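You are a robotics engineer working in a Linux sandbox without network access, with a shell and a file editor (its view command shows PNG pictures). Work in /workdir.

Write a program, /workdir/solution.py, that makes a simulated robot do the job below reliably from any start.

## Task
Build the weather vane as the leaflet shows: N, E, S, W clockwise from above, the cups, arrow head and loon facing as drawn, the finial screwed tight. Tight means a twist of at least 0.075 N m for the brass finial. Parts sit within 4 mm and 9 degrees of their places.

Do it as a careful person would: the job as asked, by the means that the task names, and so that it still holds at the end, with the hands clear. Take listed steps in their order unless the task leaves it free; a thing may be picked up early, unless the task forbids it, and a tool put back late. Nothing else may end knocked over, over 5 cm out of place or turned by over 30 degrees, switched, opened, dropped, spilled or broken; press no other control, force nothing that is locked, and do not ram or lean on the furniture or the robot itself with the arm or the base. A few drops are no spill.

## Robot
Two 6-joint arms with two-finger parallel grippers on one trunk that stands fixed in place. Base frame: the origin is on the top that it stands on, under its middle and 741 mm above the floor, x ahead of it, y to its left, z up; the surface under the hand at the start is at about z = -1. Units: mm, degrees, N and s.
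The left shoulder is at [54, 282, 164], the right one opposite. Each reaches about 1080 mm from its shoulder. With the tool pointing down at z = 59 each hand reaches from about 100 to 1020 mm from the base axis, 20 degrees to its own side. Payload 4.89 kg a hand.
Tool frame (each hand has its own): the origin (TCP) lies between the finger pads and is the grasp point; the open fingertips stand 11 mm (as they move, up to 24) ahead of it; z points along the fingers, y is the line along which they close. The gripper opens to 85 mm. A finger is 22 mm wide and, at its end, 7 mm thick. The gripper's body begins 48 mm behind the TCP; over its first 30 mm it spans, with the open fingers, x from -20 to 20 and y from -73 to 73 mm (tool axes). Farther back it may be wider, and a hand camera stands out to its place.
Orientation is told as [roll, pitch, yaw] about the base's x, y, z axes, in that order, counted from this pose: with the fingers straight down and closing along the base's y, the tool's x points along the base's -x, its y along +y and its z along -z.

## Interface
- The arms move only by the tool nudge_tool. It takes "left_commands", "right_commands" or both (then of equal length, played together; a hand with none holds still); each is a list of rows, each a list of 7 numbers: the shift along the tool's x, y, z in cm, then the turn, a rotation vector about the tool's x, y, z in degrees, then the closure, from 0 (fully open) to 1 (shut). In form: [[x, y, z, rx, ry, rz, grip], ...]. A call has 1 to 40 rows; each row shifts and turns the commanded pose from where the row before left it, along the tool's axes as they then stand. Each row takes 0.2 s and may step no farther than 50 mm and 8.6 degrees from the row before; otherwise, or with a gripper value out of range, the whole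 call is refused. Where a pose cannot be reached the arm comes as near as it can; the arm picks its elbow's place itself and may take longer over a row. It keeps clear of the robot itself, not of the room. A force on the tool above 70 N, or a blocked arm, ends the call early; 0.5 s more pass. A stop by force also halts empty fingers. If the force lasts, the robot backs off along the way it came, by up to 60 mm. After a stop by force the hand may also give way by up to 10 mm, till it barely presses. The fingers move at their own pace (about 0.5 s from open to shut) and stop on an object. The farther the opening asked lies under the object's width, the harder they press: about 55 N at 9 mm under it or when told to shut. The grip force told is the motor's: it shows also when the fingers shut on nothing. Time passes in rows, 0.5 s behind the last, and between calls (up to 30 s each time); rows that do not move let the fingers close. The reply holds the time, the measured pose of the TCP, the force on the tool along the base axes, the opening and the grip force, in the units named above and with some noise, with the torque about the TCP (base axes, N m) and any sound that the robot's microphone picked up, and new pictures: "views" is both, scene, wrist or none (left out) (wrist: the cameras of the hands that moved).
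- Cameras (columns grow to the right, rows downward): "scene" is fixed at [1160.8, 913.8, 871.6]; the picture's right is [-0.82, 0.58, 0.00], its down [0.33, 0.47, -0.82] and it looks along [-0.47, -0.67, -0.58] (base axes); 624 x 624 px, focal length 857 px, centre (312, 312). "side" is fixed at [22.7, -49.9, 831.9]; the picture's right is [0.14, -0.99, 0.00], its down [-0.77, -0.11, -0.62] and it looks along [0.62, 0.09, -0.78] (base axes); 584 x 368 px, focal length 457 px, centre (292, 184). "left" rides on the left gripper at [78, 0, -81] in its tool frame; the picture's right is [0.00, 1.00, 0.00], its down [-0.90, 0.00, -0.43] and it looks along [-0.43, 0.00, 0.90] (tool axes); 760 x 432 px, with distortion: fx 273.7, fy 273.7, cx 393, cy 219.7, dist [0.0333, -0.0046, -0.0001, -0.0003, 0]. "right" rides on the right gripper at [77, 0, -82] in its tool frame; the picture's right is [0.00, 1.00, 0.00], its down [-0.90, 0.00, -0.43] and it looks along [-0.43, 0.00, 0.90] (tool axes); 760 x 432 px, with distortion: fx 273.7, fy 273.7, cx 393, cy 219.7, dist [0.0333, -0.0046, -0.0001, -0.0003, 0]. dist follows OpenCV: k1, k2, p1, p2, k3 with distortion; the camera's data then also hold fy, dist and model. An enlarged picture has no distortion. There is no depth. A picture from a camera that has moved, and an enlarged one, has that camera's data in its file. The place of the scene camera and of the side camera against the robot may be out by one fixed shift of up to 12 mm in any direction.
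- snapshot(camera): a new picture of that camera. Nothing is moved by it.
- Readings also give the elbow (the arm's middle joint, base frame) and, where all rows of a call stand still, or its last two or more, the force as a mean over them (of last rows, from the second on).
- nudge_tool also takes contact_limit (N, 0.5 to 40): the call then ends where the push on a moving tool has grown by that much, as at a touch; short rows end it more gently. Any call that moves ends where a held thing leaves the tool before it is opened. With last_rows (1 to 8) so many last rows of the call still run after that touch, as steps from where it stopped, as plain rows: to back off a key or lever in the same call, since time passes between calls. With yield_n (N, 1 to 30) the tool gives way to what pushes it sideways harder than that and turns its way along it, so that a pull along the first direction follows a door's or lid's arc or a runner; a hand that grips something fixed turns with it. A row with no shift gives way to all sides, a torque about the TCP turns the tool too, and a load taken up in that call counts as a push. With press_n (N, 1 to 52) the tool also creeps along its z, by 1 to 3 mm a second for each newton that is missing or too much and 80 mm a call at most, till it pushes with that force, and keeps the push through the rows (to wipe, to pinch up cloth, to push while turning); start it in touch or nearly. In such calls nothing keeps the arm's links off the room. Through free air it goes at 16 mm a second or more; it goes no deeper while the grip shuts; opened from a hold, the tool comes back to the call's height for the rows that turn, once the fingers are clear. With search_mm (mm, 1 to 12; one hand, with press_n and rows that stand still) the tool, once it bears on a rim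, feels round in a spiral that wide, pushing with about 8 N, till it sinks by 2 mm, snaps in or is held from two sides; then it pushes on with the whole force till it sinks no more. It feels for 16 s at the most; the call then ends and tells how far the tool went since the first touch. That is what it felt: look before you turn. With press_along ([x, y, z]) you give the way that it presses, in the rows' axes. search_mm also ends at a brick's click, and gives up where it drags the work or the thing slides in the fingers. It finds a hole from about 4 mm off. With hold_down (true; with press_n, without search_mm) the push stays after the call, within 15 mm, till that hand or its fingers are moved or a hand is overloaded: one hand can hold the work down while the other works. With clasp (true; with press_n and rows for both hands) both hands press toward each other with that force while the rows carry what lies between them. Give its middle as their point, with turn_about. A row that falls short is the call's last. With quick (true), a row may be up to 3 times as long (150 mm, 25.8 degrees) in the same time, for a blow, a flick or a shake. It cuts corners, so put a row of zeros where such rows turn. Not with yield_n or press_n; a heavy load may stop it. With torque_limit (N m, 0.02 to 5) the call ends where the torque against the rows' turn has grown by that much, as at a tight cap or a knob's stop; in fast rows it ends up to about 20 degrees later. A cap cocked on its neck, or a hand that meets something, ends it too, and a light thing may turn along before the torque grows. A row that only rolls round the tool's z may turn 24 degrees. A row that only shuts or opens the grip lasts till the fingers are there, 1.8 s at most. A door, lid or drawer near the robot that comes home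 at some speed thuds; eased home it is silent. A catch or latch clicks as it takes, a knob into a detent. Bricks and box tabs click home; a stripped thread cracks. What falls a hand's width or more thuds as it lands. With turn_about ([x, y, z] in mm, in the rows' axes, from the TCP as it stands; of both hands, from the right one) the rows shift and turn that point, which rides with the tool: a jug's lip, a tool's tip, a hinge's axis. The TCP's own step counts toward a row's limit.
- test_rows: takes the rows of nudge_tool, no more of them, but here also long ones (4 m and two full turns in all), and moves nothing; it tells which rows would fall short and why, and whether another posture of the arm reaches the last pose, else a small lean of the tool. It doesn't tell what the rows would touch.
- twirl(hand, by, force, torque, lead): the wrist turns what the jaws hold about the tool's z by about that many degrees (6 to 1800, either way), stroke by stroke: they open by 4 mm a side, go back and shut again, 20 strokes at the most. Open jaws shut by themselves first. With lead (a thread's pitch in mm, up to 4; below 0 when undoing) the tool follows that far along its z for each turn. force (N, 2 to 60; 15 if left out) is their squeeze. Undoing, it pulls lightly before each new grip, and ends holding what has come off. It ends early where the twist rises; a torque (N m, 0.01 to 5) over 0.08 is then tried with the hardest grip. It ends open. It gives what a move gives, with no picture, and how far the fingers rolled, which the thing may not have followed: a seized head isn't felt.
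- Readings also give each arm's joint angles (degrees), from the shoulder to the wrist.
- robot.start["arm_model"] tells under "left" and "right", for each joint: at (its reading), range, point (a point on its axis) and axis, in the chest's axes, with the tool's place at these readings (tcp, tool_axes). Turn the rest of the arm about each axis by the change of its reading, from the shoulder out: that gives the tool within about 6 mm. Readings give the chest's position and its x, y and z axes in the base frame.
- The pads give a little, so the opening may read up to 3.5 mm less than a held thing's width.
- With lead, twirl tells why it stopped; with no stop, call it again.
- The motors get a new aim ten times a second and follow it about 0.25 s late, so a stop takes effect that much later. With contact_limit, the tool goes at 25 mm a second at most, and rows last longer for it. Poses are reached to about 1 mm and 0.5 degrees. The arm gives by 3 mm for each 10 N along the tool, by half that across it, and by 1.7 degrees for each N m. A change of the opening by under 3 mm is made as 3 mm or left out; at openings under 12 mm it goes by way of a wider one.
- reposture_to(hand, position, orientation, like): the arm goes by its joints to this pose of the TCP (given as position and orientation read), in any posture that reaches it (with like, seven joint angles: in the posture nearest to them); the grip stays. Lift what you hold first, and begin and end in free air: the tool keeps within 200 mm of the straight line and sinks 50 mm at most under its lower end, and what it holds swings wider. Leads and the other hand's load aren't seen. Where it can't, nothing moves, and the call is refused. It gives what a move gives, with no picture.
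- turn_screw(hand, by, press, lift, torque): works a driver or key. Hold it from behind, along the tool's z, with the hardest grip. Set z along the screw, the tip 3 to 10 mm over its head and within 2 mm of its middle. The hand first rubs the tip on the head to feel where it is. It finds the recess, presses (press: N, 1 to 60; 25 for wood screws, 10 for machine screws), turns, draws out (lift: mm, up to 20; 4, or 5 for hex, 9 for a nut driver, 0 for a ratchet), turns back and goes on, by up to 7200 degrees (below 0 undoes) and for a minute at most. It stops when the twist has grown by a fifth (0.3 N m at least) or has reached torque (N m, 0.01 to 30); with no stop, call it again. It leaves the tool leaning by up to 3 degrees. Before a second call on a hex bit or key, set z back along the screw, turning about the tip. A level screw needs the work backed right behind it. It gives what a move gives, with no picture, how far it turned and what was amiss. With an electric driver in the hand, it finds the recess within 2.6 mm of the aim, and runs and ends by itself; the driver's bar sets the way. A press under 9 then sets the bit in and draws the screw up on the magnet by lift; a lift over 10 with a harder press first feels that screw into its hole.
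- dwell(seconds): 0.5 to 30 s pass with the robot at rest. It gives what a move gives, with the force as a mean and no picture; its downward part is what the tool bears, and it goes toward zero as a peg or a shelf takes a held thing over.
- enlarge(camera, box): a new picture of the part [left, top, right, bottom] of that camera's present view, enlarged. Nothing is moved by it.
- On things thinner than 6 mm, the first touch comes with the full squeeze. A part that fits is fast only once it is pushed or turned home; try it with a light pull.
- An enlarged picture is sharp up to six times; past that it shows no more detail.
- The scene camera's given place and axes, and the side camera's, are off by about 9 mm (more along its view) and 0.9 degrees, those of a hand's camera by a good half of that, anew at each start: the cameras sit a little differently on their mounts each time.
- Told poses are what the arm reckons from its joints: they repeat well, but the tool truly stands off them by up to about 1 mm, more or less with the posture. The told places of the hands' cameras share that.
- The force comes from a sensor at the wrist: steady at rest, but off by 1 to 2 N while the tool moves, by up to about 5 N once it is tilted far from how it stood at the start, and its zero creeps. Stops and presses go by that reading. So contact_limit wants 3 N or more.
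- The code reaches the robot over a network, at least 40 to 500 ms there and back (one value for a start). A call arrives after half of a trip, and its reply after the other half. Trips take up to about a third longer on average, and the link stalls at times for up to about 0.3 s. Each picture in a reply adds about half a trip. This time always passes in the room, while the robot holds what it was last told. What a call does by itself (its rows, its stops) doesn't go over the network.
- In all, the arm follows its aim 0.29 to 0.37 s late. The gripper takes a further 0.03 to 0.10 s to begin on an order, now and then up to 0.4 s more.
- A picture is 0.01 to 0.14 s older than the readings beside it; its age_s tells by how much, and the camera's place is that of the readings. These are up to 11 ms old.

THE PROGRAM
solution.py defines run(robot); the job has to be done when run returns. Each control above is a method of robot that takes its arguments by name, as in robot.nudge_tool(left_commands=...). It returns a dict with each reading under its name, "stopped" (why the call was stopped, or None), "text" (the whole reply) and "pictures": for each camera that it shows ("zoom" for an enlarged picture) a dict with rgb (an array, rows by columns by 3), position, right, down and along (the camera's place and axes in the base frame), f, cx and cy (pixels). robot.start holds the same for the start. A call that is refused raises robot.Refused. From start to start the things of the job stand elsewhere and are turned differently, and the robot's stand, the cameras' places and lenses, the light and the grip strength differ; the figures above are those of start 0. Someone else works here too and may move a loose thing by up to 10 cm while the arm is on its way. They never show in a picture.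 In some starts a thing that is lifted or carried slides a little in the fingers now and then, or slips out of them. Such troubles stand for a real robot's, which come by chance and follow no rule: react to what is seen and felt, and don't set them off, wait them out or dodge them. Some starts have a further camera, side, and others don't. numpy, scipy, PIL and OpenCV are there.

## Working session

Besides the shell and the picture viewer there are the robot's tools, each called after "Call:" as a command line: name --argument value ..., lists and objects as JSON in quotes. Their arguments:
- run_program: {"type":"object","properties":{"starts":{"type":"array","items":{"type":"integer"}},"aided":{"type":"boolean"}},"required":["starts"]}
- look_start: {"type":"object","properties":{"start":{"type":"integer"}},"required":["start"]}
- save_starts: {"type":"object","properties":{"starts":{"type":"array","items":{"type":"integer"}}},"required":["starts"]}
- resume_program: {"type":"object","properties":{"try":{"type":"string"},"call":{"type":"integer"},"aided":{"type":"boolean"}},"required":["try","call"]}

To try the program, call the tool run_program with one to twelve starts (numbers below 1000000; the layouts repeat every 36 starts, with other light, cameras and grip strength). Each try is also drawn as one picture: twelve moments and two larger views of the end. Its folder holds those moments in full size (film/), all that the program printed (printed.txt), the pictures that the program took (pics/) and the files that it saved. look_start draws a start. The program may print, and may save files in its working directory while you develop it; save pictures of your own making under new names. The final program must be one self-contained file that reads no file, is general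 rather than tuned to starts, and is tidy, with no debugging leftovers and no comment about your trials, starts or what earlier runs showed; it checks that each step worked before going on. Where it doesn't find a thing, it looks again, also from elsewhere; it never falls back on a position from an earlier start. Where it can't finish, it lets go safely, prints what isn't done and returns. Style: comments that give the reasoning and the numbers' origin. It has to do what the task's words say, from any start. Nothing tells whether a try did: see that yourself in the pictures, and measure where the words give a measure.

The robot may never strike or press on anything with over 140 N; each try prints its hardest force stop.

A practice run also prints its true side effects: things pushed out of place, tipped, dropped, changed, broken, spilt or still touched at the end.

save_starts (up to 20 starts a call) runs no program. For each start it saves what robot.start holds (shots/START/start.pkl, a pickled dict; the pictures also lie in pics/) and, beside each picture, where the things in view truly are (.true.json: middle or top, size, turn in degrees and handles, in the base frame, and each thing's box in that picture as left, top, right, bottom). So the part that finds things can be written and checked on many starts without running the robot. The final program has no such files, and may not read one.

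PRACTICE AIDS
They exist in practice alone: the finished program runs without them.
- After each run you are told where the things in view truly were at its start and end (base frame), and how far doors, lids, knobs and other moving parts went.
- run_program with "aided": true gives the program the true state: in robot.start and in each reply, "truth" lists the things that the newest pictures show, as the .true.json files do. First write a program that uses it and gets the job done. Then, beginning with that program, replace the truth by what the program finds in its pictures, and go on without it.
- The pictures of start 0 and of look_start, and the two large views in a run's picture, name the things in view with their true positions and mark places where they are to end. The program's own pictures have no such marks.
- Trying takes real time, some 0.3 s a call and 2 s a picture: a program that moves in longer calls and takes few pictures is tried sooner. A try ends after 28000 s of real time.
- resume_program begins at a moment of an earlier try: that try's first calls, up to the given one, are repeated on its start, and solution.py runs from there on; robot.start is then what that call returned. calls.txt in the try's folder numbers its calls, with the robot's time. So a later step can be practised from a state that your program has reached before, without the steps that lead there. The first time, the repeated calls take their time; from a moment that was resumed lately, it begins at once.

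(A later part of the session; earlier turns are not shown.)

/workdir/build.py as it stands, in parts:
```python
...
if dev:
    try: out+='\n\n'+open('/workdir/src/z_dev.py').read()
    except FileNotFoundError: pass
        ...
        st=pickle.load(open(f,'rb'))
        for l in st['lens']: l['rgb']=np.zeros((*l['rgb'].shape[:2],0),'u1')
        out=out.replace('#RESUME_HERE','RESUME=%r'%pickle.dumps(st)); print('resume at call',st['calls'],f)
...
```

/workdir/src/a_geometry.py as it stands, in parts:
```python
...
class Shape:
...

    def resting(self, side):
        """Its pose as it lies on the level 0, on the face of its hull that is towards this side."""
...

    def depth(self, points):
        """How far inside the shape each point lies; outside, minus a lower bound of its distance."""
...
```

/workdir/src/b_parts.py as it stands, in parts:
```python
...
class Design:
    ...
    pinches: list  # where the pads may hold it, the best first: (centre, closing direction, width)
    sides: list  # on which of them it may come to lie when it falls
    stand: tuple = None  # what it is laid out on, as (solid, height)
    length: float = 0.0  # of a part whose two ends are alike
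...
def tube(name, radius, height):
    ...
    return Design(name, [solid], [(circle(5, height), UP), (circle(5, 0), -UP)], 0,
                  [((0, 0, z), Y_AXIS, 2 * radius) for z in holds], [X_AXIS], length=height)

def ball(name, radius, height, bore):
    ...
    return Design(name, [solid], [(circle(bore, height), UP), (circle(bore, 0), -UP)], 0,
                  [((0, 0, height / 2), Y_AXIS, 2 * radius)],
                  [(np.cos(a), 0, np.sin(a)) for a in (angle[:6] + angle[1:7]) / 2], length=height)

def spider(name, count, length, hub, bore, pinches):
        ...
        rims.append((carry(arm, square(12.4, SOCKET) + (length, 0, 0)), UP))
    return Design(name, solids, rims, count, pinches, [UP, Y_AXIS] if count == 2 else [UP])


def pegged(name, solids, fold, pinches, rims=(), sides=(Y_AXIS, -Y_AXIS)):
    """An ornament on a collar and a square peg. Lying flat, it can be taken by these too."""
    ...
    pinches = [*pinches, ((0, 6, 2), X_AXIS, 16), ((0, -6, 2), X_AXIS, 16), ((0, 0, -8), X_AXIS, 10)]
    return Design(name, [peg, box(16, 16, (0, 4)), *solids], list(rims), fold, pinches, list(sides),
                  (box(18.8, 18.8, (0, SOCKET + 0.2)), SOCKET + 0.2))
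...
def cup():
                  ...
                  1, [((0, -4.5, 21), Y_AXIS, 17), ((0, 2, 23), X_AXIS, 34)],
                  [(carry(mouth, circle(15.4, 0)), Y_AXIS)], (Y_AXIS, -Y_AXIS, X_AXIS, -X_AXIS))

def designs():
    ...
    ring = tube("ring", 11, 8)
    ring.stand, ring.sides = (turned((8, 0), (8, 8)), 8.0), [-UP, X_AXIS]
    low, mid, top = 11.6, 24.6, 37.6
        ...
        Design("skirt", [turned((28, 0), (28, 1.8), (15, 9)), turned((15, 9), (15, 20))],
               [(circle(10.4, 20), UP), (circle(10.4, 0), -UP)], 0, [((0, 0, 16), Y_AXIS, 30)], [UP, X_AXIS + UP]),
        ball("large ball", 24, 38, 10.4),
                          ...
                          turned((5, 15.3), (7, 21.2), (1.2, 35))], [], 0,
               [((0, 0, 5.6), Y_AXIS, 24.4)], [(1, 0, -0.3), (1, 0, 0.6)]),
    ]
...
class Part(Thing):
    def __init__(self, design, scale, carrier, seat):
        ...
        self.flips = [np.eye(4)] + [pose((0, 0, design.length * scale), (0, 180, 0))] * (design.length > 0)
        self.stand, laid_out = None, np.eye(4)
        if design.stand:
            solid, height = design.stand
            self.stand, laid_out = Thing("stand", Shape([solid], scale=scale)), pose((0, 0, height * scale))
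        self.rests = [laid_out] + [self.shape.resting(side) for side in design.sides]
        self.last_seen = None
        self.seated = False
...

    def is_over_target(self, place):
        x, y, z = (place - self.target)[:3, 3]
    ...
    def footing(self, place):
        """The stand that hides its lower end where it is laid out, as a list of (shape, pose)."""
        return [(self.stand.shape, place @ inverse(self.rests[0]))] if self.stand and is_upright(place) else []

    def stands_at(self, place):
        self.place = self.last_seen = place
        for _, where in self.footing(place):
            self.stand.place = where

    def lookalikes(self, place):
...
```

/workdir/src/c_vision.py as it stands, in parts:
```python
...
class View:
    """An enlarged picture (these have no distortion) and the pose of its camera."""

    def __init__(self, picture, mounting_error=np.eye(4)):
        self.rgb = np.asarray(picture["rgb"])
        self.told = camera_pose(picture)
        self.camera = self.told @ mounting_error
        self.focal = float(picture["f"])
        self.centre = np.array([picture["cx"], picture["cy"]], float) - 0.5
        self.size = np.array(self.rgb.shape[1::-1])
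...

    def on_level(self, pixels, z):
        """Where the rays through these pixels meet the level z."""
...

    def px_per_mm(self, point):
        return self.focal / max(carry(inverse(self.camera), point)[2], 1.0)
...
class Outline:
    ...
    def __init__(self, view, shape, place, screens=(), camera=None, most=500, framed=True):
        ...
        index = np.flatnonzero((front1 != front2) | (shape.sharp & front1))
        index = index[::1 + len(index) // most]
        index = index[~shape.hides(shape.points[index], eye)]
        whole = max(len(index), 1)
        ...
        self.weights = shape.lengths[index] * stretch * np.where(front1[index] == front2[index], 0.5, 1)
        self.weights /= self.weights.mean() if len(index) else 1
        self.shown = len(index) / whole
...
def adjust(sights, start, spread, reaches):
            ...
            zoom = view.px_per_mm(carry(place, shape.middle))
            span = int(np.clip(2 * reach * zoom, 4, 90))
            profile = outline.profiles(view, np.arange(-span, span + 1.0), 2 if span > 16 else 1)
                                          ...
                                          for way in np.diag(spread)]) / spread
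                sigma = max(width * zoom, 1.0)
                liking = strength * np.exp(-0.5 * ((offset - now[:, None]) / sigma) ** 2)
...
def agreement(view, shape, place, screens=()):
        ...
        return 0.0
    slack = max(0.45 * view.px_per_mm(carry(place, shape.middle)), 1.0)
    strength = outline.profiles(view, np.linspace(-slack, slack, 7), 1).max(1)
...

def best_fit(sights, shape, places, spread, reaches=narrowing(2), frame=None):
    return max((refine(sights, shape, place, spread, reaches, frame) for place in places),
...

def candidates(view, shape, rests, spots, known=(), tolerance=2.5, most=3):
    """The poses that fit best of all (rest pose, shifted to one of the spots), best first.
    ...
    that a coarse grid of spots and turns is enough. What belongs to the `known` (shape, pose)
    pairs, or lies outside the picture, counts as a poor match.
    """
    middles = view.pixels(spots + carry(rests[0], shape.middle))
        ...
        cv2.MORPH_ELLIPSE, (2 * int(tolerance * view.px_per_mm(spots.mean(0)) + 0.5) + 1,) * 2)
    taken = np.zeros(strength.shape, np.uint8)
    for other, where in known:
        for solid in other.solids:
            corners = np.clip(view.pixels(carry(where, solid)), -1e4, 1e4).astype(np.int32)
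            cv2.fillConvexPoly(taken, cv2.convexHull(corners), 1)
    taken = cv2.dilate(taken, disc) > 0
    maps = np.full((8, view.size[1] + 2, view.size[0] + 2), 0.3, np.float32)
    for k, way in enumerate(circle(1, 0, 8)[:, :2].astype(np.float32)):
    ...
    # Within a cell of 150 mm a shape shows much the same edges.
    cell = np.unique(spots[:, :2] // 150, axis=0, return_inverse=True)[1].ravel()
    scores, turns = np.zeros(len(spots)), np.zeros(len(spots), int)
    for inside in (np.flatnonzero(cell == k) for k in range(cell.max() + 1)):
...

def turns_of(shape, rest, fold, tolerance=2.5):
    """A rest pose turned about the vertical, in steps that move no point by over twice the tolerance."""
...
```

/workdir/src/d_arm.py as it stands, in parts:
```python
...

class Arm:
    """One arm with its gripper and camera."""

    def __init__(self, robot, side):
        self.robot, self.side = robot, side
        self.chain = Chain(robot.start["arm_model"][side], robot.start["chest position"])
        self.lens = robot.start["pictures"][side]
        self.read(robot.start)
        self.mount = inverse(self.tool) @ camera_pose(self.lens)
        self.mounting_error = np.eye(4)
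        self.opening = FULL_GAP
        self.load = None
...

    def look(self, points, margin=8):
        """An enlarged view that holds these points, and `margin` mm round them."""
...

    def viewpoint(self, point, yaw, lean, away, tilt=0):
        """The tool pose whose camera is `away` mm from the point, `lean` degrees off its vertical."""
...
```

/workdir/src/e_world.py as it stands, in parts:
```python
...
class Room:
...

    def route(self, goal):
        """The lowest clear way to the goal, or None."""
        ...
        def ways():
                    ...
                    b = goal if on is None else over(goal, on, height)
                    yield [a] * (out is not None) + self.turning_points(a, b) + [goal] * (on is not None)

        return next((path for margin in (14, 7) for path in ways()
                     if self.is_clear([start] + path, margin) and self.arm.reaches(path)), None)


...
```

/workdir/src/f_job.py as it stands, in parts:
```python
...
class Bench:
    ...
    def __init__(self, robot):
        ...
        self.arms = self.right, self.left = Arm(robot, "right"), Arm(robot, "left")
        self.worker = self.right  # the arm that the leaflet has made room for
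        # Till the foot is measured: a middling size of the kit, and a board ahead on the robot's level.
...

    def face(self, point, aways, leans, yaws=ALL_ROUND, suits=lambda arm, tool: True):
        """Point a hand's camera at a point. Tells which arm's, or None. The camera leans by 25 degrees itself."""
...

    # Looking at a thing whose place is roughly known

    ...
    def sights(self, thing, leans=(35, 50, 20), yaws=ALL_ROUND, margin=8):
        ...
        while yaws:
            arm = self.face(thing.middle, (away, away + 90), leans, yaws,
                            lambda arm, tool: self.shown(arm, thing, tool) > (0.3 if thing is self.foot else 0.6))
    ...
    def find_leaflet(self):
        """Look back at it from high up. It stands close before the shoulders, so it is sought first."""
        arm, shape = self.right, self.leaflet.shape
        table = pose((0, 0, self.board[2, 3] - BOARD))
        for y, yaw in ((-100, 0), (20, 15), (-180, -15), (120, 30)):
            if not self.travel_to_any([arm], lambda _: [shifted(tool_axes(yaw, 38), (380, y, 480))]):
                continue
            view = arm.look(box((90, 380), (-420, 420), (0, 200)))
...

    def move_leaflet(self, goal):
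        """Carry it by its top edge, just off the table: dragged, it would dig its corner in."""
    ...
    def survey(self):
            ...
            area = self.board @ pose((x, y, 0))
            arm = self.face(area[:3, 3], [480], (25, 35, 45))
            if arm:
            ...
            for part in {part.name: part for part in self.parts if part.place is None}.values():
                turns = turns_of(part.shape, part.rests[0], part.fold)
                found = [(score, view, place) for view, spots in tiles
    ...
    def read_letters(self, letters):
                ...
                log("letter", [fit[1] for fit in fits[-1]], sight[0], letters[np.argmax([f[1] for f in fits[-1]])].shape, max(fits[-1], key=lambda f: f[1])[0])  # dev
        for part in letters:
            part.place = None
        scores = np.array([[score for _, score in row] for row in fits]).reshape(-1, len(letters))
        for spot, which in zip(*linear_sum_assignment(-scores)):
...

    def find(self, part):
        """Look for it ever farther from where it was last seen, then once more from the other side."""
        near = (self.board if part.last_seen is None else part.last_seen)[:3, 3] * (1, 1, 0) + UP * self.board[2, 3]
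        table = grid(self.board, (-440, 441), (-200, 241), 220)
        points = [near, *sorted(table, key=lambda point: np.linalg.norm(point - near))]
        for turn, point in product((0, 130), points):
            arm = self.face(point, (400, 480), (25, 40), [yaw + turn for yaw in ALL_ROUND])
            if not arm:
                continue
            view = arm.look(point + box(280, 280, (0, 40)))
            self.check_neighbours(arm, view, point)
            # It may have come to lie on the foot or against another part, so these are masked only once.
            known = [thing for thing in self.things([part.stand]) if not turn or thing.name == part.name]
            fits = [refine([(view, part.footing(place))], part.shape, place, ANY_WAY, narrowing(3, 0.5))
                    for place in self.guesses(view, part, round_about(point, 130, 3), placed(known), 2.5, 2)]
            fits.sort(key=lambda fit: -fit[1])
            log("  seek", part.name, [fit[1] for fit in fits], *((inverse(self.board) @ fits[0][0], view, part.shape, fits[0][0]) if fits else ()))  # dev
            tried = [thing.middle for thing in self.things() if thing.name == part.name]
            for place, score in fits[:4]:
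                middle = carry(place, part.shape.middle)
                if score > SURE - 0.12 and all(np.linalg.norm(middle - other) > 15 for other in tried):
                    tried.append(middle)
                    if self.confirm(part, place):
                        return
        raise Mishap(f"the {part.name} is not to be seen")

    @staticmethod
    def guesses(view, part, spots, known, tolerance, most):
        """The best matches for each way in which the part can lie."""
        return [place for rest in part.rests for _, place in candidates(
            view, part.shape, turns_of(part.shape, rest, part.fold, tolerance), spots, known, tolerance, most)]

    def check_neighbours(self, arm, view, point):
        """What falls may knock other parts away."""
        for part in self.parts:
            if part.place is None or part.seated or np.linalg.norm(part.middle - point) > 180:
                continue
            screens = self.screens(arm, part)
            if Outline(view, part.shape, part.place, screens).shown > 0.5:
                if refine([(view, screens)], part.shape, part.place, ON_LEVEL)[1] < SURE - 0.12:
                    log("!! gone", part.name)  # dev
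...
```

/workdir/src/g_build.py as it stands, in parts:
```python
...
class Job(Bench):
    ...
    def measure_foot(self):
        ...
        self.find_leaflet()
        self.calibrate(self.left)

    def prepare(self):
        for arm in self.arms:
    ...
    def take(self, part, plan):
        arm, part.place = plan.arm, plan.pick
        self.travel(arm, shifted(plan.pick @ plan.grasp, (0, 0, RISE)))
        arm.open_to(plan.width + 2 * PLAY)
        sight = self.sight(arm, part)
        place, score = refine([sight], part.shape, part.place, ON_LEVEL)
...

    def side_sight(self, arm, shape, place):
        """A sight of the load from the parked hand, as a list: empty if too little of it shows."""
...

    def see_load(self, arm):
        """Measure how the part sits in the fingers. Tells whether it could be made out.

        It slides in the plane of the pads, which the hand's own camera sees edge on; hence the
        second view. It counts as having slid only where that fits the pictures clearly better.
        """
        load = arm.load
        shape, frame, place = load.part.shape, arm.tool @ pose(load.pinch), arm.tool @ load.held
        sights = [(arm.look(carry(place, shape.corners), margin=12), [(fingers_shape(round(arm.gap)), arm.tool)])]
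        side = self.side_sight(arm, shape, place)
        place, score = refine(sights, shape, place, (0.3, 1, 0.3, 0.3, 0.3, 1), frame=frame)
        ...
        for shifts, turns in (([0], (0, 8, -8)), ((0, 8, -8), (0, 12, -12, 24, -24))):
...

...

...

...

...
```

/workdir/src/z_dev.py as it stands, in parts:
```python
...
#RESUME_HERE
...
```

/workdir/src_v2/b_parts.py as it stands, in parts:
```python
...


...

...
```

```bash
cd /workdir/w && python3 - <<'E'
from ed import *
# ---- shapes: rests
cut('a_geometry.py','    def resting(','    def depth(','''    def lying(self, side):
        """Its pose on the level 0 with this direction pointing down, and its middle over the origin."""
        axis = np.cross(UP, side) + (0, 1e-9, 0)
        axes = pose(turn=unit(axis) * angle_between(side, -UP))
        return shifted(axes, -np.r_[carry(axes, self.middle)[:2], carry(axes, self.corners)[:, 2].min()])

    def stable_sides(self):
        """The directions of the hull's faces on which it can rest, those that bring its weight lowest first."""
        planes, weight = ConvexHull(self.corners).equations, self.skin.mean(0)
        heights = -(planes[:, :3] @ weight + planes[:, 3])
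        plumb = weight + planes[:, :3] * heights[:, None]
        is_inside = (plumb @ planes[:, :3].T + planes[:, 3]).max(1) < 0.05
        return [planes[k, :3] for k in heights.argsort() if is_inside[k]]

''')
sub('b_parts.py',
("    sides: list  # on which of them it may come to lie when it falls\n",""),
(" for z in holds], [X_AXIS], length=height)"," for z in holds], length=height)"),
("""2 * radius)],
                  [(np.cos(a), 0, np.sin(a)) for a in (angle[:6] + angle[1:7]) / 2], length=height)""","2 * radius)], length=height)"),
(", count, pinches, [UP, Y_AXIS] if count == 2 else [UP])",", count, pinches)"),
("rims=(), sides=(Y_AXIS, -Y_AXIS)):","rims=()):"),
("fold, pinches, list(sides),","fold, pinches,"),
("Y_AXIS)], (Y_AXIS, -Y_AXIS, X_AXIS, -X_AXIS))","Y_AXIS)])"),
("ring.stand, ring.sides = (turned((8, 0), (8, 8)), 8.0), [-UP, X_AXIS]","ring.stand = turned((8, 0), (8, 8)), 8.0"),
("Y_AXIS, 30)], [UP, X_AXIS + UP]),","Y_AXIS, 30)]),"),
("24.4)], [(1, 0, -0.3), (1, 0, 0.6)]),","24.4)]),"),
("""        self.stand, laid_out = None, np.eye(4)
""","""        self.stand, self.laid_out = None, np.eye(4)
"""),
("self.stand, laid_out = Thing(","self.stand, self.laid_out = Thing("),
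("""        self.rests = [laid_out] + [self.shape.resting(side) for side in design.sides]
""","""        self.rests = self.lying([-UP, *self.shape.stable_sides()])
"""),
("""    def is_over_target(""",'''    def lying(self, sides):
        """Its poses on the table with these sides down, leaving out those within 15 degrees of another."""
        kept = []
        for side in sides:
            if not kept or (np.array(self.lookalikes(np.eye(4)))[:, :3, :3] @ side @ np.transpose(kept)).max() < 0.966:
                kept.append(side)
        return [self.shape.lying(side) for side in kept]

    def is_over_target('''),
("place @ inverse(self.rests[0]))]","place @ inverse(self.laid_out))]"),
("""        for _, where in self.footing(place):
            self.stand.place = where
""","""        if self.footing(place) and self.stand.place is None:
            self.stand.place = place @ inverse(self.laid_out)
"""))
# ---- vision
sub('c_vision.py',
('''pose of its camera."""

    def __init__(self, picture, mounting_error=np.eye(4)):
''','''pose of its camera.

    Edges count as matching if they lie within `slack` mm of where they are expected.
    """

    def __init__(self, picture, mounting_error=np.eye(4), slack=0.45):
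        self.slack = slack
'''),
("slack = max(0.45 * view","slack = max(view.slack * view"),
("span = int(np.clip(2 * reach * zoom, 4, 90))","span = int(np.clip(2 * max(reach, view.slack / 2) * zoom, 4, 90))"),
("sigma = max(width * zoom, 1.0)","sigma = max(width * zoom, view.slack / 3 * zoom, 1.0)"),
("""    taken = np.zeros(strength.shape, np.uint8)
    for other, where in known:
        for solid in other.solids:
            corners = np.clip(view.pixels(carry(where, solid)), -1e4, 1e4).astype(np.int32)
            cv2.fillConvexPoly(taken, cv2.convexHull(corners), 1)
    taken = cv2.dilate(taken, disc) > 0
""","""    taken = cv2.dilate(view.covered(known), disc) > 0
"""),
("def turns_of(",'''def strangers(view, centre, reach, known):
    """Spots on the table's level where something stands out that isn't among the known (shape, pose) pairs."""
    offsets = np.arange(-reach, reach + 1, 1.5)
    spots = centre + np.stack(np.broadcast_arrays(offsets, offsets[:, None], 0), -1)
    columns, rows = np.moveaxis(view.pixels(spots).astype(np.float32), -1, 0)
    from_above = cv2.remap(view.rgb, columns, rows, cv2.INTER_LINEAR, borderMode=cv2.BORDER_REPLICATE)
    hidden = cv2.remap(view.covered(known), columns, rows, cv2.INTER_NEAREST, borderValue=1)
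    # A median over 100 mm keeps the board's long edges and loses the parts. The wood's grain differs
    # from it by under 30 levels, and a thing's shadow reaches some 7 mm beyond it.
    contrast = np.linalg.norm(from_above.astype(float) - cv2.medianBlur(from_above, 69), axis=2)
    is_odd = (contrast > 35) & (cv2.dilate(hidden, np.ones((9, 9))) == 0)
    _, _, stats, middles = cv2.connectedComponentsWithStats(
        cv2.morphologyEx(is_odd.astype(np.uint8), cv2.MORPH_OPEN, np.ones((3, 3))))
    areas = stats[1:, cv2.CC_STAT_AREA] * 1.5 ** 2
    return [spots[round(row), round(column)] for column, row in middles[1:][areas > 100]]


def turns_of('''))
cut('c_vision.py','    def on_level(','    def px_per_mm','''    def covered(self, shapes):
        """The mask of the pixels that these (shape, pose) pairs cover."""
        mask = np.zeros(self.size[::-1], np.uint8)
        for shape, place in shapes:
            for solid in shape.solids:
                corners = np.clip(self.pixels(carry(place, solid)), -1e4, 1e4).astype(np.int32)
                cv2.fillConvexPoly(mask, cv2.convexHull(corners), 1)
        return mask

''')
# ---- camera
s=open('/workdir/src/d_arm.py').read()
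i=s.index('    def look('); j=s.index('    def viewpoint(')
open('/workdir/src/d_arm.py','w').write(s[:i]+s[j:])
sub('d_arm.py',('''class Arm:
    """One arm with its gripper and camera."""

    def __init__(self, robot, side):
        self.robot, self.side = robot, side
''','''class Camera:
    """A camera on its mount: on a tool, or fixed in the room."""

    def __init__(self, robot, name, slack=0.45):
        self.robot, self.name, self.slack = robot, name, slack
        self.lens = robot.start["pictures"][name]
        self.tool, self.mount, self.mounting_error = np.eye(4), camera_pose(self.lens), np.eye(4)

    def look(self, points, margin=8):
        """An enlarged view that holds these points, and `margin` mm round them."""
        local = carry(inverse(self.tool @ self.mount @ self.mounting_error), points)
        flat = local[:, :2] / np.maximum(local[:, 2:], 20)
        square_radius = np.minimum((flat ** 2).sum(1, keepdims=True), 3)
        k1, k2 = self.lens.get("dist", (0, 0))[:2]
        flat *= 1 + k1 * square_radius + k2 * square_radius ** 2
        pixels = flat * self.lens["f"] + (self.lens["cx"], self.lens["cy"])
        size = np.array(self.lens["rgb"].shape[1::-1])
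        extent = np.ptp(pixels, axis=0) + 2 * margin * self.lens["f"] / max(local[:, 2].min(), 60)
        extent = size * np.clip((extent / size).max(), 1 / 6, 1)  # sharp up to six times
        corner = np.clip((pixels.min(0) + pixels.max(0) - extent) / 2, 0, size - extent)
        reply = self.robot.enlarge(camera=self.name, box=[int(v) for v in (*corner, *(corner + extent))])
        return View(reply["pictures"]["zoom"], self.mounting_error, self.slack)


class Arm(Camera):
    """One arm with its gripper and camera."""

    def __init__(self, robot, name):
        super().__init__(robot, name)
'''),
("""["arm_model"][side], robot.start["chest position"])
        self.lens = robot.start["pictures"][side]
""","""["arm_model"][name], robot.start["chest position"])
"""),
("""inverse(self.tool) @ camera_pose(self.lens)
        self.mounting_error = np.eye(4)
""","""inverse(self.tool) @ self.mount
"""))
import re,glob
for f in glob.glob('/workdir/src/*.py')+['sim.py']:
    s=open(f).read(); open(f,'w').write(re.sub(r'\b(self|arm|a|worker)\.side\b',r'\1.name',s))
# ---- route
sub('e_world.py',('''    def route(self, goal):''','''    def way_out(self, tool):
        """From a tight spot up to over the vane's top, stepping aside from what overhangs."""
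        path = [tool]
        while path[-1][2, 3] < self.level + 330 and len(path) < 25:
            steps = [shifted(path[-1], step) for step in (20 * UP, *circle(14, 14, 8), *circle(20, 0, 8))]
            path.append(max(steps, key=lambda step: min(self.clearance(step), 14) + 0.15 * step[2, 3]))
        return path

    def route(self, goal):'''),
('''+ [goal] * (on is not None)

''','''+ [goal] * (on is not None)
            up, down = self.way_out(start), self.way_out(goal)[::-1]
            yield up[1:] + self.turning_points(up[-1], down[0]) + down[1:]

'''))
# ---- bench
sub('f_job.py',
("""        self.worker = self.right  # the arm""","""        self.scene = Camera(robot, "scene", slack=1.2)  # it sees where a tool truly is: up to 1 mm off the told place
        self.worker = self.right  # the arm"""),
("""        arm, shape = self.right, self.leaflet.shape
        table = pose((0, 0, self.board[2, 3] - BOARD))
        for y, yaw in ((-100, 0), (20, 15), (-180, -15), (120, 30)):
            if not self.travel_to_any([arm], lambda _: [shifted(tool_axes(yaw, 38), (380, y, 480))]):
""","""        shape, table = self.leaflet.shape, pose((0, 0, self.board[2, 3] - BOARD))
        for (y, yaw), (arm, side) in product(((100, 0), (-20, -15), (180, 15)), zip(self.arms, (-1, 1))):
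            if not self.travel_to_any([arm], lambda _: [shifted(tool_axes(side * yaw, 38), (380, side * y, 480))]):
"""),
("    def move_leaflet(",'''    def calibrate_scene(self):
        """The foot, now that its place is known, tells how the room's camera really stands."""
        for arm in self.arms:
            self.park(arm)
        self.scene.mounting_error = np.eye(4)
        view, foot = self.scene.look(self.foot.corners, margin=50), self.foot
        across = shifted(view.camera, (foot.place - view.camera)[:3, 3])
        found = candidates(view, foot.shape, [spin(yaw_of(foot.place))], grid(across, (-60, 61), (-60, 61), 2))
        frame = shifted(view.camera, foot.middle - view.camera[:3, 3])
        seen, score = best_fit([(view, ())], foot.shape, [place for _, place in found], (5, 5, 15, 1, 1, 1),
                               narrowing(4), frame)
        log("scene", score, inverse(foot.place) @ seen, view, foot.shape, seen)  # dev
        if score > SURE:
            self.scene.mounting_error = inverse(view.told) @ foot.place @ inverse(seen) @ view.told
        else:
            self.scene = None

    def move_leaflet('''),
("turns_of(part.shape, part.rests[0], part.fold)","turns_of(part.shape, part.laid_out, part.fold)"),
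("""        for part in letters:
            part.place = None
""","""        for part in letters:
            part.place = part.stand.place = None
"""),
("arm = self.face(area[:3, 3], [480], (25, 35, 45))","arm = self.face(area[:3, 3], 130, [480], (25, 35, 45))"),
("arm = self.face(thing.middle, (away, away + 90), leans, yaws,","arm = self.face(thing.middle, thing.shape.radius + margin, (away, away + 90), leans, yaws,"))
cut('f_job.py','    def face(','    # Looking at a thing whose','''    def face(self, point, radius, aways, leans, yaws=ALL_ROUND, suits=lambda arm, tool: True):
        """Point a hand's camera at what lies within the radius round a point. Tells which arm's, or None."""
        def goals(arm):
            for away, lean, yaw in product(aways, leans, yaws):
                # The camera leans by 25 degrees towards the fingers, which begin 5 degrees further on.
                tool = arm.viewpoint(point, yaw, lean, away, np.clip(30 - np.degrees(radius / away), 15, 25) - lean)
                if suits(arm, tool):
                    yield tool

        return self.travel_to_any(self.nearest_first(point), goals)

''')
cut('f_job.py','    def find(self, part)',None,'''    def find(self, part):
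        """Look for it ever farther from where it was last seen, then once more from the other side."""
        near = (self.board if part.last_seen is None else part.last_seen)[:3, 3] * (1, 1, 0) + UP * self.board[2, 3]

        def by_distance(points):
            return sorted(points, key=lambda point: np.linalg.norm(point - near))

        table, tried = by_distance(grid(self.board, (-360, 361), (-140, 101), 240)), []
        for turn, point in chain(product((0, 130), [near]), product((0, 130), table)):
            arm = self.face(point, 160, (400, 480), (20, 35), [yaw + turn for yaw in ALL_ROUND])
            if not arm:
                continue
            view, fingers = arm.look(point + box(320, 320, (0, 40))), (fingers_shape(round(arm.gap)), arm.tool)
            self.check_neighbours(arm, view, point)
            spots = strangers(view, point, 160, [fingers, *placed(self.things())])
            log("  seek", part.name, [carry(inverse(self.board), s)[:2].round() for s in by_distance(spots)], view)  # dev
            if turn and np.linalg.norm(point - self.foot.place[:3, 3]) < 160:  # small parts may stay on the plate
                spots += list(carry(self.foot.place, square(80, 0)))
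            for spot in by_distance(spots):
                if all(np.linalg.norm(spot - other) > 20 for other in tried):
                    tried.append(spot)
                    self.identify(spot)
                    if part.place is not None:
                        return
        raise Mishap(f"the {part.name} is not to be seen")

    def check_neighbours(self, arm, view, point):
        """What falls may knock other parts away. Those that this view leaves in doubt are seen from close by."""
        doubtful = []
        for part in self.parts:
            if part.place is not None and not part.seated and np.linalg.norm(part.middle - point) < 160:
                if refine([(view, self.screens(arm, part))], part.shape, part.place, ON_LEVEL)[1] < SURE:
                    doubtful.append(part)
        for part in doubtful:
            if not self.track(arm, part, ON_LEVEL, 3):
                log("!! gone", part.name)  # dev
                part.place = None

    def identify(self, spot):
        """Two close views tell whether one of the missing parts is at this spot, and just how it lies."""
        missing = [part for part in self.parts if part.place is None]
        reach = max(part.shape.radius for part in missing)
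        sights = list(islice(self.sights(Thing("spot", Shape([box(30, 30, (8, 30))]), pose(spot)), margin=reach + 15), 2))
        if len(sights) < 2:
            return
        # First as it would rest on the level; then any way up, as it may lean on something.
        all_sides = np.vstack([circle(np.cos(a), np.sin(a), 18) for a in np.radians(np.arange(-90, 91, 20))])
        for rests in (lambda part: [part.laid_out, *part.rests], lambda part: part.lying(all_sides)):
            fits = [(*self.lie_of(part, rests(part), spot, sights), part) for part in missing]
            place, score, part = max(fits, key=lambda fit: fit[1])
            for view, _ in sights * bool(score): log("  identify", part.name, [fit[1] for fit in fits], inverse(self.board) @ place, view, part.shape, place)  # dev
            if score > SURE + 0.12:
                break
        if score > SURE:
            part.stands_at(place)

    def lie_of(self, part, rests, spot, sights):
        """The part's best pose near a spot, and its agreement: one view gives a guess, the other its height."""
        others = [thing for thing in self.parts if thing.place is not None]
        spots, fits = round_about(spot, 20 + part.shape.radius / 2, 2.5), [(None, 0.0)]
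        turns = [turn for rest in rests for turn in turns_of(part.shape, rest, part.fold)]
        for (view, screens), (second, _) in (sights, sights[::-1]):
            for _, guess in candidates(view, part.shape, turns, spots, screens[:1] + placed(others), 2, 8, 25):
                guess, _ = refine([(view, screens)], part.shape, guess, (3, 3, 0.1, 8, 8, 8), narrowing(3, 1))
                ray = view.camera[:3, 3] - guess[:3, 3]
                heights = guess[:3, 3] + np.outer(np.arange(-8, 110, 1.5), ray / ray[2])
                for _, place in candidates(second, part.shape, [shifted(guess, -guess[:3, 3])], heights, most=1):
                    both = [(view, screens + part.footing(place)) for view, screens in sights]
                    place, score = refine(both, part.shape, place, ANY_WAY, narrowing(3))
                    if all(other.shape.depth(carry(inverse(other.place) @ place, part.shape.skin)).max() < 2
                           for other in others):
                        fits.append((place, score))
        return max(fits, key=lambda fit: fit[1])
''')
cut('c_vision.py','    scores, turns = np.zeros(len(spots))','def strangers','''    scores = np.zeros((len(rests), len(spots)), np.float32)
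    for inside in (np.flatnonzero(cell == k) for k in range(cell.max() + 1)):
        centre = spots[inside].mean(0)
        shifts = ((spots[inside] - centre) @ to_camera[:3, :3].T).astype(np.float32)
        for turn, rest in enumerate(rests):
            outline = Outline(view, shape, shifted(rest, centre), most=120, framed=False)
            local = carry(to_camera @ shifted(rest, centre), outline.points).astype(np.float32)
            x, y, z = (local[:, k] + shifts[:, k, None] for k in range(3))
            column, row = (np.clip(view.focal * a / z + view.centre[k] + 1.5, 0, view.size[k] + 1).astype(int)
                           for k, a in enumerate((x, y)))
            way = np.round(np.arctan2(*outline.doubled.T[::-1]) * 4 / np.pi).astype(int) % 8
            scores[turn, inside] = maps[way, row, column] @ outline.weights / max(len(way), 1)
    found, axes = [], np.array(rests)[:, :3, :3]
    for _ in range(most):
        turn, spot = np.unravel_index(scores.argmax(), scores.shape)
        found.append((scores[turn, spot], shifted(rests[turn], spots[spot])))
        alike = (axes * axes[turn]).sum((1, 2)) > 2 * np.cos(np.radians(apart)) + 0.999
        scores[np.ix_(alike, np.linalg.norm(spots - spots[spot], axis=1) < 15)] = 0
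    return found


''')
sub('c_vision.py',("tolerance=2.5, most=3):","tolerance=2.5, most=3, apart=180):"),
("""counts as a poor match.
""","""counts as a poor match. The poses found lie 15 mm, or
    `apart` degrees, from one another.
"""),
("np.unique(spots[:, :2] // 150,","np.unique((spots - spots.min(0))[:, :2] // 150,"))
# ---- build
cut('g_build.py','    def side_sight(','    def lower(','''    def see_load(self, arm):
        """Measure how the part sits in the fingers. Tells whether it could be made out.

        It slides in the plane of the pads, which the hand's own camera sees edge on, so the room's
        camera looks too. It counts as having slid only where that fits the pictures clearly better.
        """
        load = arm.load
        shape, frame, place = load.part.shape, arm.tool @ pose(load.pinch), arm.tool @ load.held
        sights = [(arm.look(carry(place, shape.corners), margin=12), [(fingers_shape(round(arm.gap)), arm.tool)])]
        place, score = refine(sights, shape, place, (0.3, 1, 0.3, 0.3, 0.3, 1), frame=frame)
        log("  held", score, inverse(arm.tool) @ place @ inverse(load.held), arm.gap, sights[0][0], shape, place)  # dev
        if self.scene:
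            view = self.scene.look(carry(place, shape.corners), margin=20)
            screens = [(hand_shape(round(arm.gap)), arm.tool), *placed(self.things([self.leaflet]))]
            if Outline(view, shape, place, screens).shown > 0.25:
                sights.append((view, screens))
            log("  side", Outline(view, shape, place, screens).shown, agreement(view, shape, place, screens), view, shape, arm.tool, place)  # dev
        as_held = np.mean([agreement(view, shape, place, screens) for view, screens in sights])
        for shifts, turns in (([0], (0, 8, -8)), ((0, 8, -8), (0, 12, -12, 24, -24))):
            starts = [frame @ pose((x, 0, z), (0, turn, 0)) @ inverse(frame) @ arm.tool @ load.held
                      for x, z, turn in product(shifts, shifts, turns)]
            slid, better = best_fit(sights, shape, starts, (4, 1, 4, 1.5, 8, 3), narrowing(6), frame)
            log("  free", as_held, better, inverse(frame) @ slid @ inverse(load.held) @ pose(load.pinch), *(("!! slid", sights[0][0], shape, slid) if better > as_held + 0.12 / len(sights) else ()))  # dev
            if better > max(as_held + 0.12 / len(sights), SURE - 0.05):
                place, score = slid, better
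            if score > SURE + 0.05:
                break
        if score > SURE - 0.05:
            load.held = inverse(arm.tool) @ place
        return score > SURE - 0.05

''')
cut('g_build.py','    def shift(','    def fetch(','''    def shift(self, part):
        """Lay a part anew that can't be taken to its place as it lies: on its stand, else in the open."""
        taken = cKDTree(self.room(self.worker, [part]).cloud[:, :2])
        spots = grid(self.board, (-320, 321), (-130, 101), 20)
        spot = spots[np.argmax(taken.query(spots[:, :2])[0] - np.linalg.norm(spots - part.middle, axis=1) / 8)]
        rests = sorted(part.rests[bool(part.stand and part.fold):], key=lambda rest: rest[2, 2] < -0.7)
        choices = [[pose(spot) @ spin(yaw) @ rest for yaw in range(0, 360, 30)] for rest in rests]
        if part.stand and part.stand.place is not None:
            choices.insert(0, [part.stand.place @ spin(yaw) @ part.laid_out for yaw in (0, 180)])
        for targets, arm in product(choices, self.nearest_first(part.middle)):
            plan = self.plan(arm, part, targets, PEG)
            if plan:
                self.take(part, plan)
                self.set_down(arm, plan.put)
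                return
        raise Mishap(f"there is no way to grasp the {part.name}")

''')
sub('g_build.py',("""        self.let_go(arm, 0)
        part.place = place
""","""        self.let_go(arm, 0)
        part.place = place
        if not self.track(arm, part, IN_SEAT, 3):
            part.place = None
"""),
("""            self.shift(part)
""","""            self.shift(part)
            self.find_lost(part)
"""),
("""        self.calibrate(self.left)
""","""        self.calibrate(self.left)
        self.calibrate_scene()
"""),
("""        arm, part.place = plan.arm, plan.pick
""","""        arm, part.place = plan.arm, plan.pick
        if arm.gap > plan.width + 2 * PLAY:
            arm.open_to(plan.width + 2 * PLAY)
"""))
sub('f_job.py',("        self.scene.mounting_error = np.eye(4)\n",""))
cut('z_dev.py','def scene(job',None,'')
sub('z_dev.py',("SCENE=[]\ndef run(robot):\n    if not RESUME: SCENE.append(robot.start['pictures']['scene'])\n","def run(robot):\n"),
("mount=[a.mount for a in job.arms])","mount=[a.mount for a in job.arms],scene=job.scene and (job.scene.lens,job.scene.mounting_error))"),
("    job.parts=[]\n","    job.parts=[]\n    if st.get('scene'): job.scene.lens,job.scene.mounting_error=st['scene']; job.scene.mount=camera_pose(job.scene.lens)\n    else: job.scene=None\n"),
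("'left':st['lens'][1]}","'left':st['lens'][1],'scene':st['lens'][1]}"),
("st['foot']); job.leaflet","st['foot'],4); job.leaflet"))
s=open('/workdir/build.py').read().replace("for l in st['lens']:","for l in st['lens']+([st['scene'][0]] if st.get('scene') else []):"); open('/workdir/build.py','w').write(s)
s=open('sim.py').read()
s=s.replace("p.rests[0]","p.laid_out").replace("t.part.rests[0]","t.part.laid_out")
s=s.replace("rests=t.part.rests[1:]+([np.eye(4)] if not t.part.stand else [])","rests=t.part.rests")
s=s.replace("r=t.shape.resting(side)","r=t.shape.lying(max([-UP,*t.shape.stable_sides()],key=lambda n:n@side))")
s=s.replace("""        a=s.arms[camera]; L=a.lens; l,t,r,b=box; assert 0<=l<r<=760 and 0<=t<b<=432,box
        k=760/(r-l);""","""        a=s.arms.get(camera,s.scene); L=a.lens; l,t,r,b=box; H,W=L['rgb'].shape[:2]; assert 0<=l<r<=W and 0<=t<b<=H,box
        k=W/(r-l);""").replace("size=(760,round","size=(W,round").replace("[('bar',fingers_shape(round(a.gap)),a.tool)]","[('bar',(fingers_shape if h is a else hand_shape)(round(h.gap)),h.tool) for h in s.arms.values()]")
s=s.replace("        s.turned=0;","        s.scene=Camera(s,'scene'); s.scene.err=pose(rng.normal(0,7,3),rng.normal(0,.6,3))\n        s.turned=0;")
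s=s.replace("a.held=(t,inverse(a.tool)@t.place,w); a.gap=w-.3;","w-=2.5*(t.name=='skirt'); a.held=(t,inverse(a.tool)@t.place,w); a.gap=w-.3;")
s=s.replace("if distance(best,q)[1]>12: s.note(","if distance(best,q)[1]>12 and not s.hits.get(t.name): s.hits[t.name]=1; s.note(")
open('sim.py','w').write(s)
E
(timeout 570 python3 sim.py 8 & timeout 570 python3 sim.py 2 from=0 slip=0.4; wait) | uniq -c | cut -c1-170
```

```text
      1 == /tmp/sim/2_0 FAIL ['skirt', 'large ball', 'cross', 'N', 'E', 'S', 'W', 'sleeve', 'rotor', 'cup', 'cup', 'cup', 'small ball', 'ring', 'bar', 'loon', 'arrow', 'f
      1    slip skirt h 7.50 (-278.6 -142.7 0.0 |0.0 0.0 33.1)
      1 Trying again, since the right arm was stopped: the held thing left the tool.
      6 Trying again, since there is no way to grasp the skirt.
      1 Stopped, since there is no way to grasp the skirt.
      1 Not fitted: skirt, large ball, cross, N, E, S, W, sleeve, rotor, cup, cup, cup, small ball, ring, bar, loon, arrow, finial.
      1 == /tmp/sim/8_0 OK calls 721 t 1089 cpu 113
      1 The finial is tight, at 0.15 N m.
```

```bash
cd /workdir/w && head -24 /tmp/sim/2_0/log.txt | cut -c1-150; grep "^scene" /tmp/sim/8_0/log.txt; python3 - <<'E'
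from fake import *
j=simstate('2_0','00')
for p in {p.name:p for p in j.parts}.values(): print(p.name,[(-r[2,:3]).round(1).tolist() for r in p.rests])
E
```

```text
== call 0 t 0 cpu 1.83 wall 1.62
plan skirt right tilts 50.00 50.00 cam 0.77 width 29.36 pinch [-4.0, 0.0, 19.06]
  close 0.72 (-0.0 -0.0 0.0 |0.0 -0.0 -0.0) #1
  shut 28.98 29.36 (-0.0 -0.0 0.0 |0.0 0.0 0.0) [-0.11, -0.19, 0.44]
## SIM slip skirt h 7.50 (-278.6 -142.7 0.0 |0.0 0.0 33.1)
   stop: the held thing left the tool
!! the right arm was stopped: the held thing left the tool
== call 8 t 10.90 cpu 7.42 wall 7.26
!! lost at (-285.6 -146.8 7.5 |0.0 -0.0 -0.0)
  seek skirt [[-278.0, -142.0] [-307.0, -176.0]] #2
  identify skirt [0.89] (-278.6 -142.6 1.9 |179.9 0.3 111.3) #3
  identify skirt [0.89] (-278.6 -142.6 1.9 |179.9 0.3 111.3) #4
plan skirt right
plan skirt right
plan skirt right
plan skirt left
plan skirt right
plan skirt left
plan skirt right
plan skirt left
!! there is no way to grasp the skirt
== call 21 t 28.90 cpu 13.94 wall 13.96
plan skirt right
plan skirt right
scene 0.89 (11.9 9.1 -8.9 |-0.2 -0.8 -0.5) #3
skirt [[-0.0, -0.0, -1.0], [0.0, -0.0, 1.0], [-0.5, 0.7, 0.6]]
large ball [[-0.0, -0.0, -1.0], [0.0, -0.0, 1.0], [0.1, 0.7, 0.7], [0.1, 0.9, 0.5], [0.1, 1.0, 0.2], [0.1, 1.0, -0.1], [0.1, 0.9, -0.4], [0.1, 0.8, -0.6]]
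cross [[-0.0, -0.0, -1.0], [0.0, -0.0, 1.0], [0.7, 0.7, 0.0], [1.0, -0.0, -0.0]]
N [[-0.0, -0.0, -1.0], [0.0, -1.0, 0.1], [0.0, 1.0, 0.1], [1.0, -0.0, 0.0], [-1.0, -0.0, 0.0], [0.0, -0.0, 1.0]]
E [[-0.0, -0.0, -1.0], [0.0, -1.0, 0.1], [0.0, 1.0, 0.1], [-1.0, -0.0, 0.1], [1.0, -0.0, 0.1], [0.0, -0.0, 1.0]]
S [[-0.0, -0.0, -1.0], [0.0, -1.0, 0.1], [0.0, 1.0, 0.1], [-1.0, -0.0, 0.1], [1.0, -0.0, 0.1], [0.0, -0.0, 1.0]]
W [[-0.0, -0.0, -1.0], [0.0, -1.0, 0.1], [1.0, -0.0, -0.1], [0.0, -0.0, 1.0]]
sleeve [[-0.0, -0.0, -1.0], [-0.7, 0.7, -0.0], [0.0, -0.0, 1.0]]
rotor [[-0.0, -0.0, -1.0], [0.0, -0.0, 1.0], [-1.0, 0.0, -0.0], [-0.5, 0.9, -0.0]]
cup [[-0.0, -0.0, -1.0], [0.0, 1.0, 0.1], [0.0, -1.0, -0.2], [0.9, 0.4, -0.3], [-0.9, 0.4, -0.3]]
small ball [[-0.0, -0.0, -1.0], [0.0, -0.0, 1.0], [0.8, -0.4, -0.5], [0.6, -0.3, -0.8], [0.9, -0.4, -0.2], [0.9, -0.4, 0.1], [0.8, -0.4, 0.4], [0.7, -0.3, 0.6]]
ring [[-0.0, -0.0, -1.0], [0.0, -0.0, 1.0], [-0.7, 0.7, 0.0]]
bar [[-0.0, -0.0, -1.0], [0.0, 1.0, 0.0], [0.0, -0.0, 1.0], [1.0, -0.0, -0.0]]
loon [[-0.0, -0.0, -1.0], [-0.0, -1.0, 0.1], [-0.0, 1.0, 0.1], [-0.4, -0.0, 0.9], [0.5, -0.0, -0.8], [-0.4, -0.0, -0.9]]
arrow [[-0.0, -0.0, -1.0], [0.1, -1.0, 0.2], [0.1, 1.0, 0.2], [0.3, -0.0, 1.0], [-1.0, -0.0, -0.0], [0.7, -0.0, -0.8], [-0.9, -0.0, -0.5]]
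finial [[-0.0, -0.0, -1.0], [-0.7, 0.5, 0.4], [0.0, -0.0, 1.0]]
```

```bash
cd /workdir/w && python3 - <<'E'
from ed import *
sub('c_vision.py',
("        index = index[::1 + len(index) // most]\n","        stride = 1 + len(index) // most\n        index = index[::stride]\n"),
("        self.weights /= self.weights.mean()","        self.length = stride * self.weights.sum() / view.px_per_mm(carry(place, shape.middle))\n        self.weights /= self.weights.mean()"))
cut('c_vision.py','def best_fit(','def candidates(','''def evidence(sights, shape, place, score):
    """How many mm of edge a pose explains beyond chance. Agreement alone would favour poses that show few edges."""
    if place is None:
        return -np.inf
    return (score - 0.35) * sum(Outline(view, shape, place, screens).length for view, screens in sights)


def best_fit(sights, shape, places, spread, reaches=narrowing(2), frame=None):
    return max((refine(sights, shape, place, spread, reaches, frame) for place in places),
               key=lambda fit: evidence(sights, shape, *fit), default=(None, 0.0))


''')
sub('f_job.py',("""            place, score, part = max(fits, key=lambda fit: fit[1])
""","""            place, score, part = max(fits, key=lambda fit: evidence(sights, fit[2].shape, *fit[:2]))
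"""),
("""                    if all(other.shape.depth(carry(inverse(other.place) @ place, part.shape.skin)).max() < 2
                           for other in others):
""","""                    overlaps = (other.shape.depth(carry(inverse(other.place) @ place, part.shape.skin)).max()
                                for other in others)
                    if score > SURE - 0.1 and all(overlap < 2 for overlap in overlaps):
"""),
("        return max(fits, key=lambda fit: fit[1])\n","        return max(fits, key=lambda fit: evidence(sights, part.shape, *fit))\n"))
E
cat > drops.py <<'E'
"python3 drops.py SEEDS PARTINDICES : one forced slip per case"
from sim import *
names=[n for n,_,_ in steps()]
for seed in eval('['+sys.argv[1]+']'):
    for k in eval('['+sys.argv[2]+']'):
        one((seed*7+k*5)%36,{'seed':seed*100+k,'from':k,'to':k,'slip':1,**dict(a.split('=') for a in sys.argv[3:])})
E
cat > show.sh <<'E'
cat "$@" | grep -v "finial is tight\|held thing left\|^Stopped" | uniq -c | sed 's/^ *1 //; s/Trying again, since/>/; s#/tmp/sim/##' | cut -c1-130
E
(timeout 570 python3 drops.py 1 '*range(18)' > /tmp/d1.txt & timeout 570 python3 drops.py 2 '*range(18)' > /tmp/d2.txt; wait); sh show.sh /tmp/d1.txt /tmp/d2.txt
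```

```text
== 7_100 OK calls 43 t 66 cpu 23
   slip skirt h 81.36 (-250.9 -128.2 0.0 |0.0 0.0 142.2)
== 14_200 FAIL ['skirt'] calls 711 t 1106 cpu 220
   slip skirt h 80.57 (-226.6 -101.0 0.0 |0.0 0.0 -16.2)
   HIT right load foot 0.54
   HIT right load foot 1.65
   HIT right load foot 3.56
   HIT right load foot 4.14
   DROP skirt 22.56
> the skirt isn't at its place.
> the skirt is not to be seen.
      4 > there is no way to grasp the skirt.
== 19_201 OK calls 43 t 63 cpu 13
   slip large ball h 91.93 (-168.8 -112.1 24.0 |131.1 83.4 93.3)
== 24_202 OK calls 57 t 84 cpu 12
   slip cross h 115.27 (-188.1 12.9 0.0 |0.0 0.0 -141.4)
== 29_203 FAIL ['N'] calls 1694 t 2506 cpu 317
   slip N h 73.08 (-290.0 -76.3 9.7 |-0.0 57.2 45.0)
      6 > there is no way to grasp the N.
```

```bash
cd /workdir/w && for t in 12_101 14_200 29_203; do echo $t; grep -v "down\|^== \|close\|shut\|stop" /tmp/sim/$t/log.txt | sed 's/ #[0-9]*$//' | uniq | head -17 | cut -c1-140; done
```

```text
12_101
plan large ball right tilts 50.00 50.00 cam 0.77 width 46.97 pinch [0.0, 0.0, 8.35]
## SIM slip large ball h 30.00 (-192.3 -124.0 37.2 |-138.0 3.4 -144.2)
!! lost at (-197.1 -146.8 30.0 |-0.0 -0.0 -30.0)
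  seek large ball [[-185.0, -142.0] [-132.0, -198.0]]
  identify large ball [0.77] (-181.2 -150.4 16.2 |-66.9 2.6 11.8)
  identify large ball [0.78] (-177.8 -150.3 18.6 |-5.1 74.9 106.3)
plan large ball right tilts 24.99 50.00 cam -0.42 width 46.97 pinch [-0.0, 0.0, 8.35]
  track foot 0.95 (0.1 -0.0 0.0 |0.0 0.0 -0.0)
  held 0.61 (0.1 0.0 -0.1 |0.0 -0.0 -0.0) 46.55
  side 0.68 0.30
  free 0.45 0.47 (-2.0 0.4 3.8 |-0.1 -26.6 -1.0)
  free 0.45 0.53 (-0.3 0.2 0.8 |-0.2 -31.0 1.5) !! slid
## SIM HIT right load foot 1.18
## SIM HIT right load foot 2.28
## SIM HIT right load foot 3.39
## SIM HIT right load foot 4.49
## SIM HIT right load foot 5.60
14_200
plan skirt right tilts 50.00 50.00 cam 0.77 width 28.45 pinch [-4.0, 0.0, 19.13]
## SIM slip skirt h 80.57 (-226.6 -101.0 0.0 |0.0 0.0 -16.2)
!! lost at (-233.4 -117.4 80.6 |0.0 -0.0 24.3)
  seek skirt [[-227.0, -102.0] [-169.0, -191.0] [-366.0, -192.0]]
  identify skirt [0.82] (-226.6 -101.0 0.1 |0.1 -0.1 -96.3)
plan skirt right tilts 39.90 40.00 cam -0.64 width 28.45 pinch [7.0, 0.0, 19.13]
  track foot 0.90 (0.0 0.0 0.0 |-0.0 -0.0 -0.1)
  held 0.85 (0.1 0.0 -0.0 |-0.0 -0.2 -0.0) 25.57
  side 0.69 0.12
  free 0.49 0.66 (-6.2 -0.5 10.3 |0.3 -3.5 -0.8) !! slid
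  free 0.49 0.65 (-6.3 -0.3 10.3 |0.4 -2.1 -0.5) !! slid
## SIM HIT right load foot 0.54
## SIM HIT right load foot 1.65
## SIM HIT right load foot 3.56
## SIM HIT right load foot 4.14
## SIM DROP skirt 22.56
  track skirt 0.45 (-2.1 -1.1 -0.0 |2.4 0.1 0.1)
29_203
plan N right tilts 0.00 0.00 cam 0.00 width 5.59 pinch [0.0, 0.0, 11.3]
## SIM slip N h 73.08 (-290.0 -76.3 9.7 |-0.0 57.2 45.0)
!! lost at (-276.3 -96.7 73.1 |-0.0 -0.0 21.0)
  seek N [[-286.0, -74.0] [-392.0, -111.0]]
  identify N [0.86] (-290.0 -76.3 9.7 |0.1 57.2 45.0)
plan N right
room left -21.88 106.59
card 1.56 [-0.58, 0.18, 0.04]
leaflet 0.99 (320.6 -14.7 -0.9 |-0.1 -0.0 88.2)
plan N left
room right 3.26 94.27
card 1.61 [0.65, -0.58, 0.08]
leaflet 0.99 (323.7 95.5 -0.9 |-0.1 -0.0 88.3)
plan N right
room left -22.42 106.59
card 1.63 [0.27, 0.36, 0.68]
leaflet 0.99 (320.4 -14.4 -0.9 |-0.1 -0.0 88.3)
```

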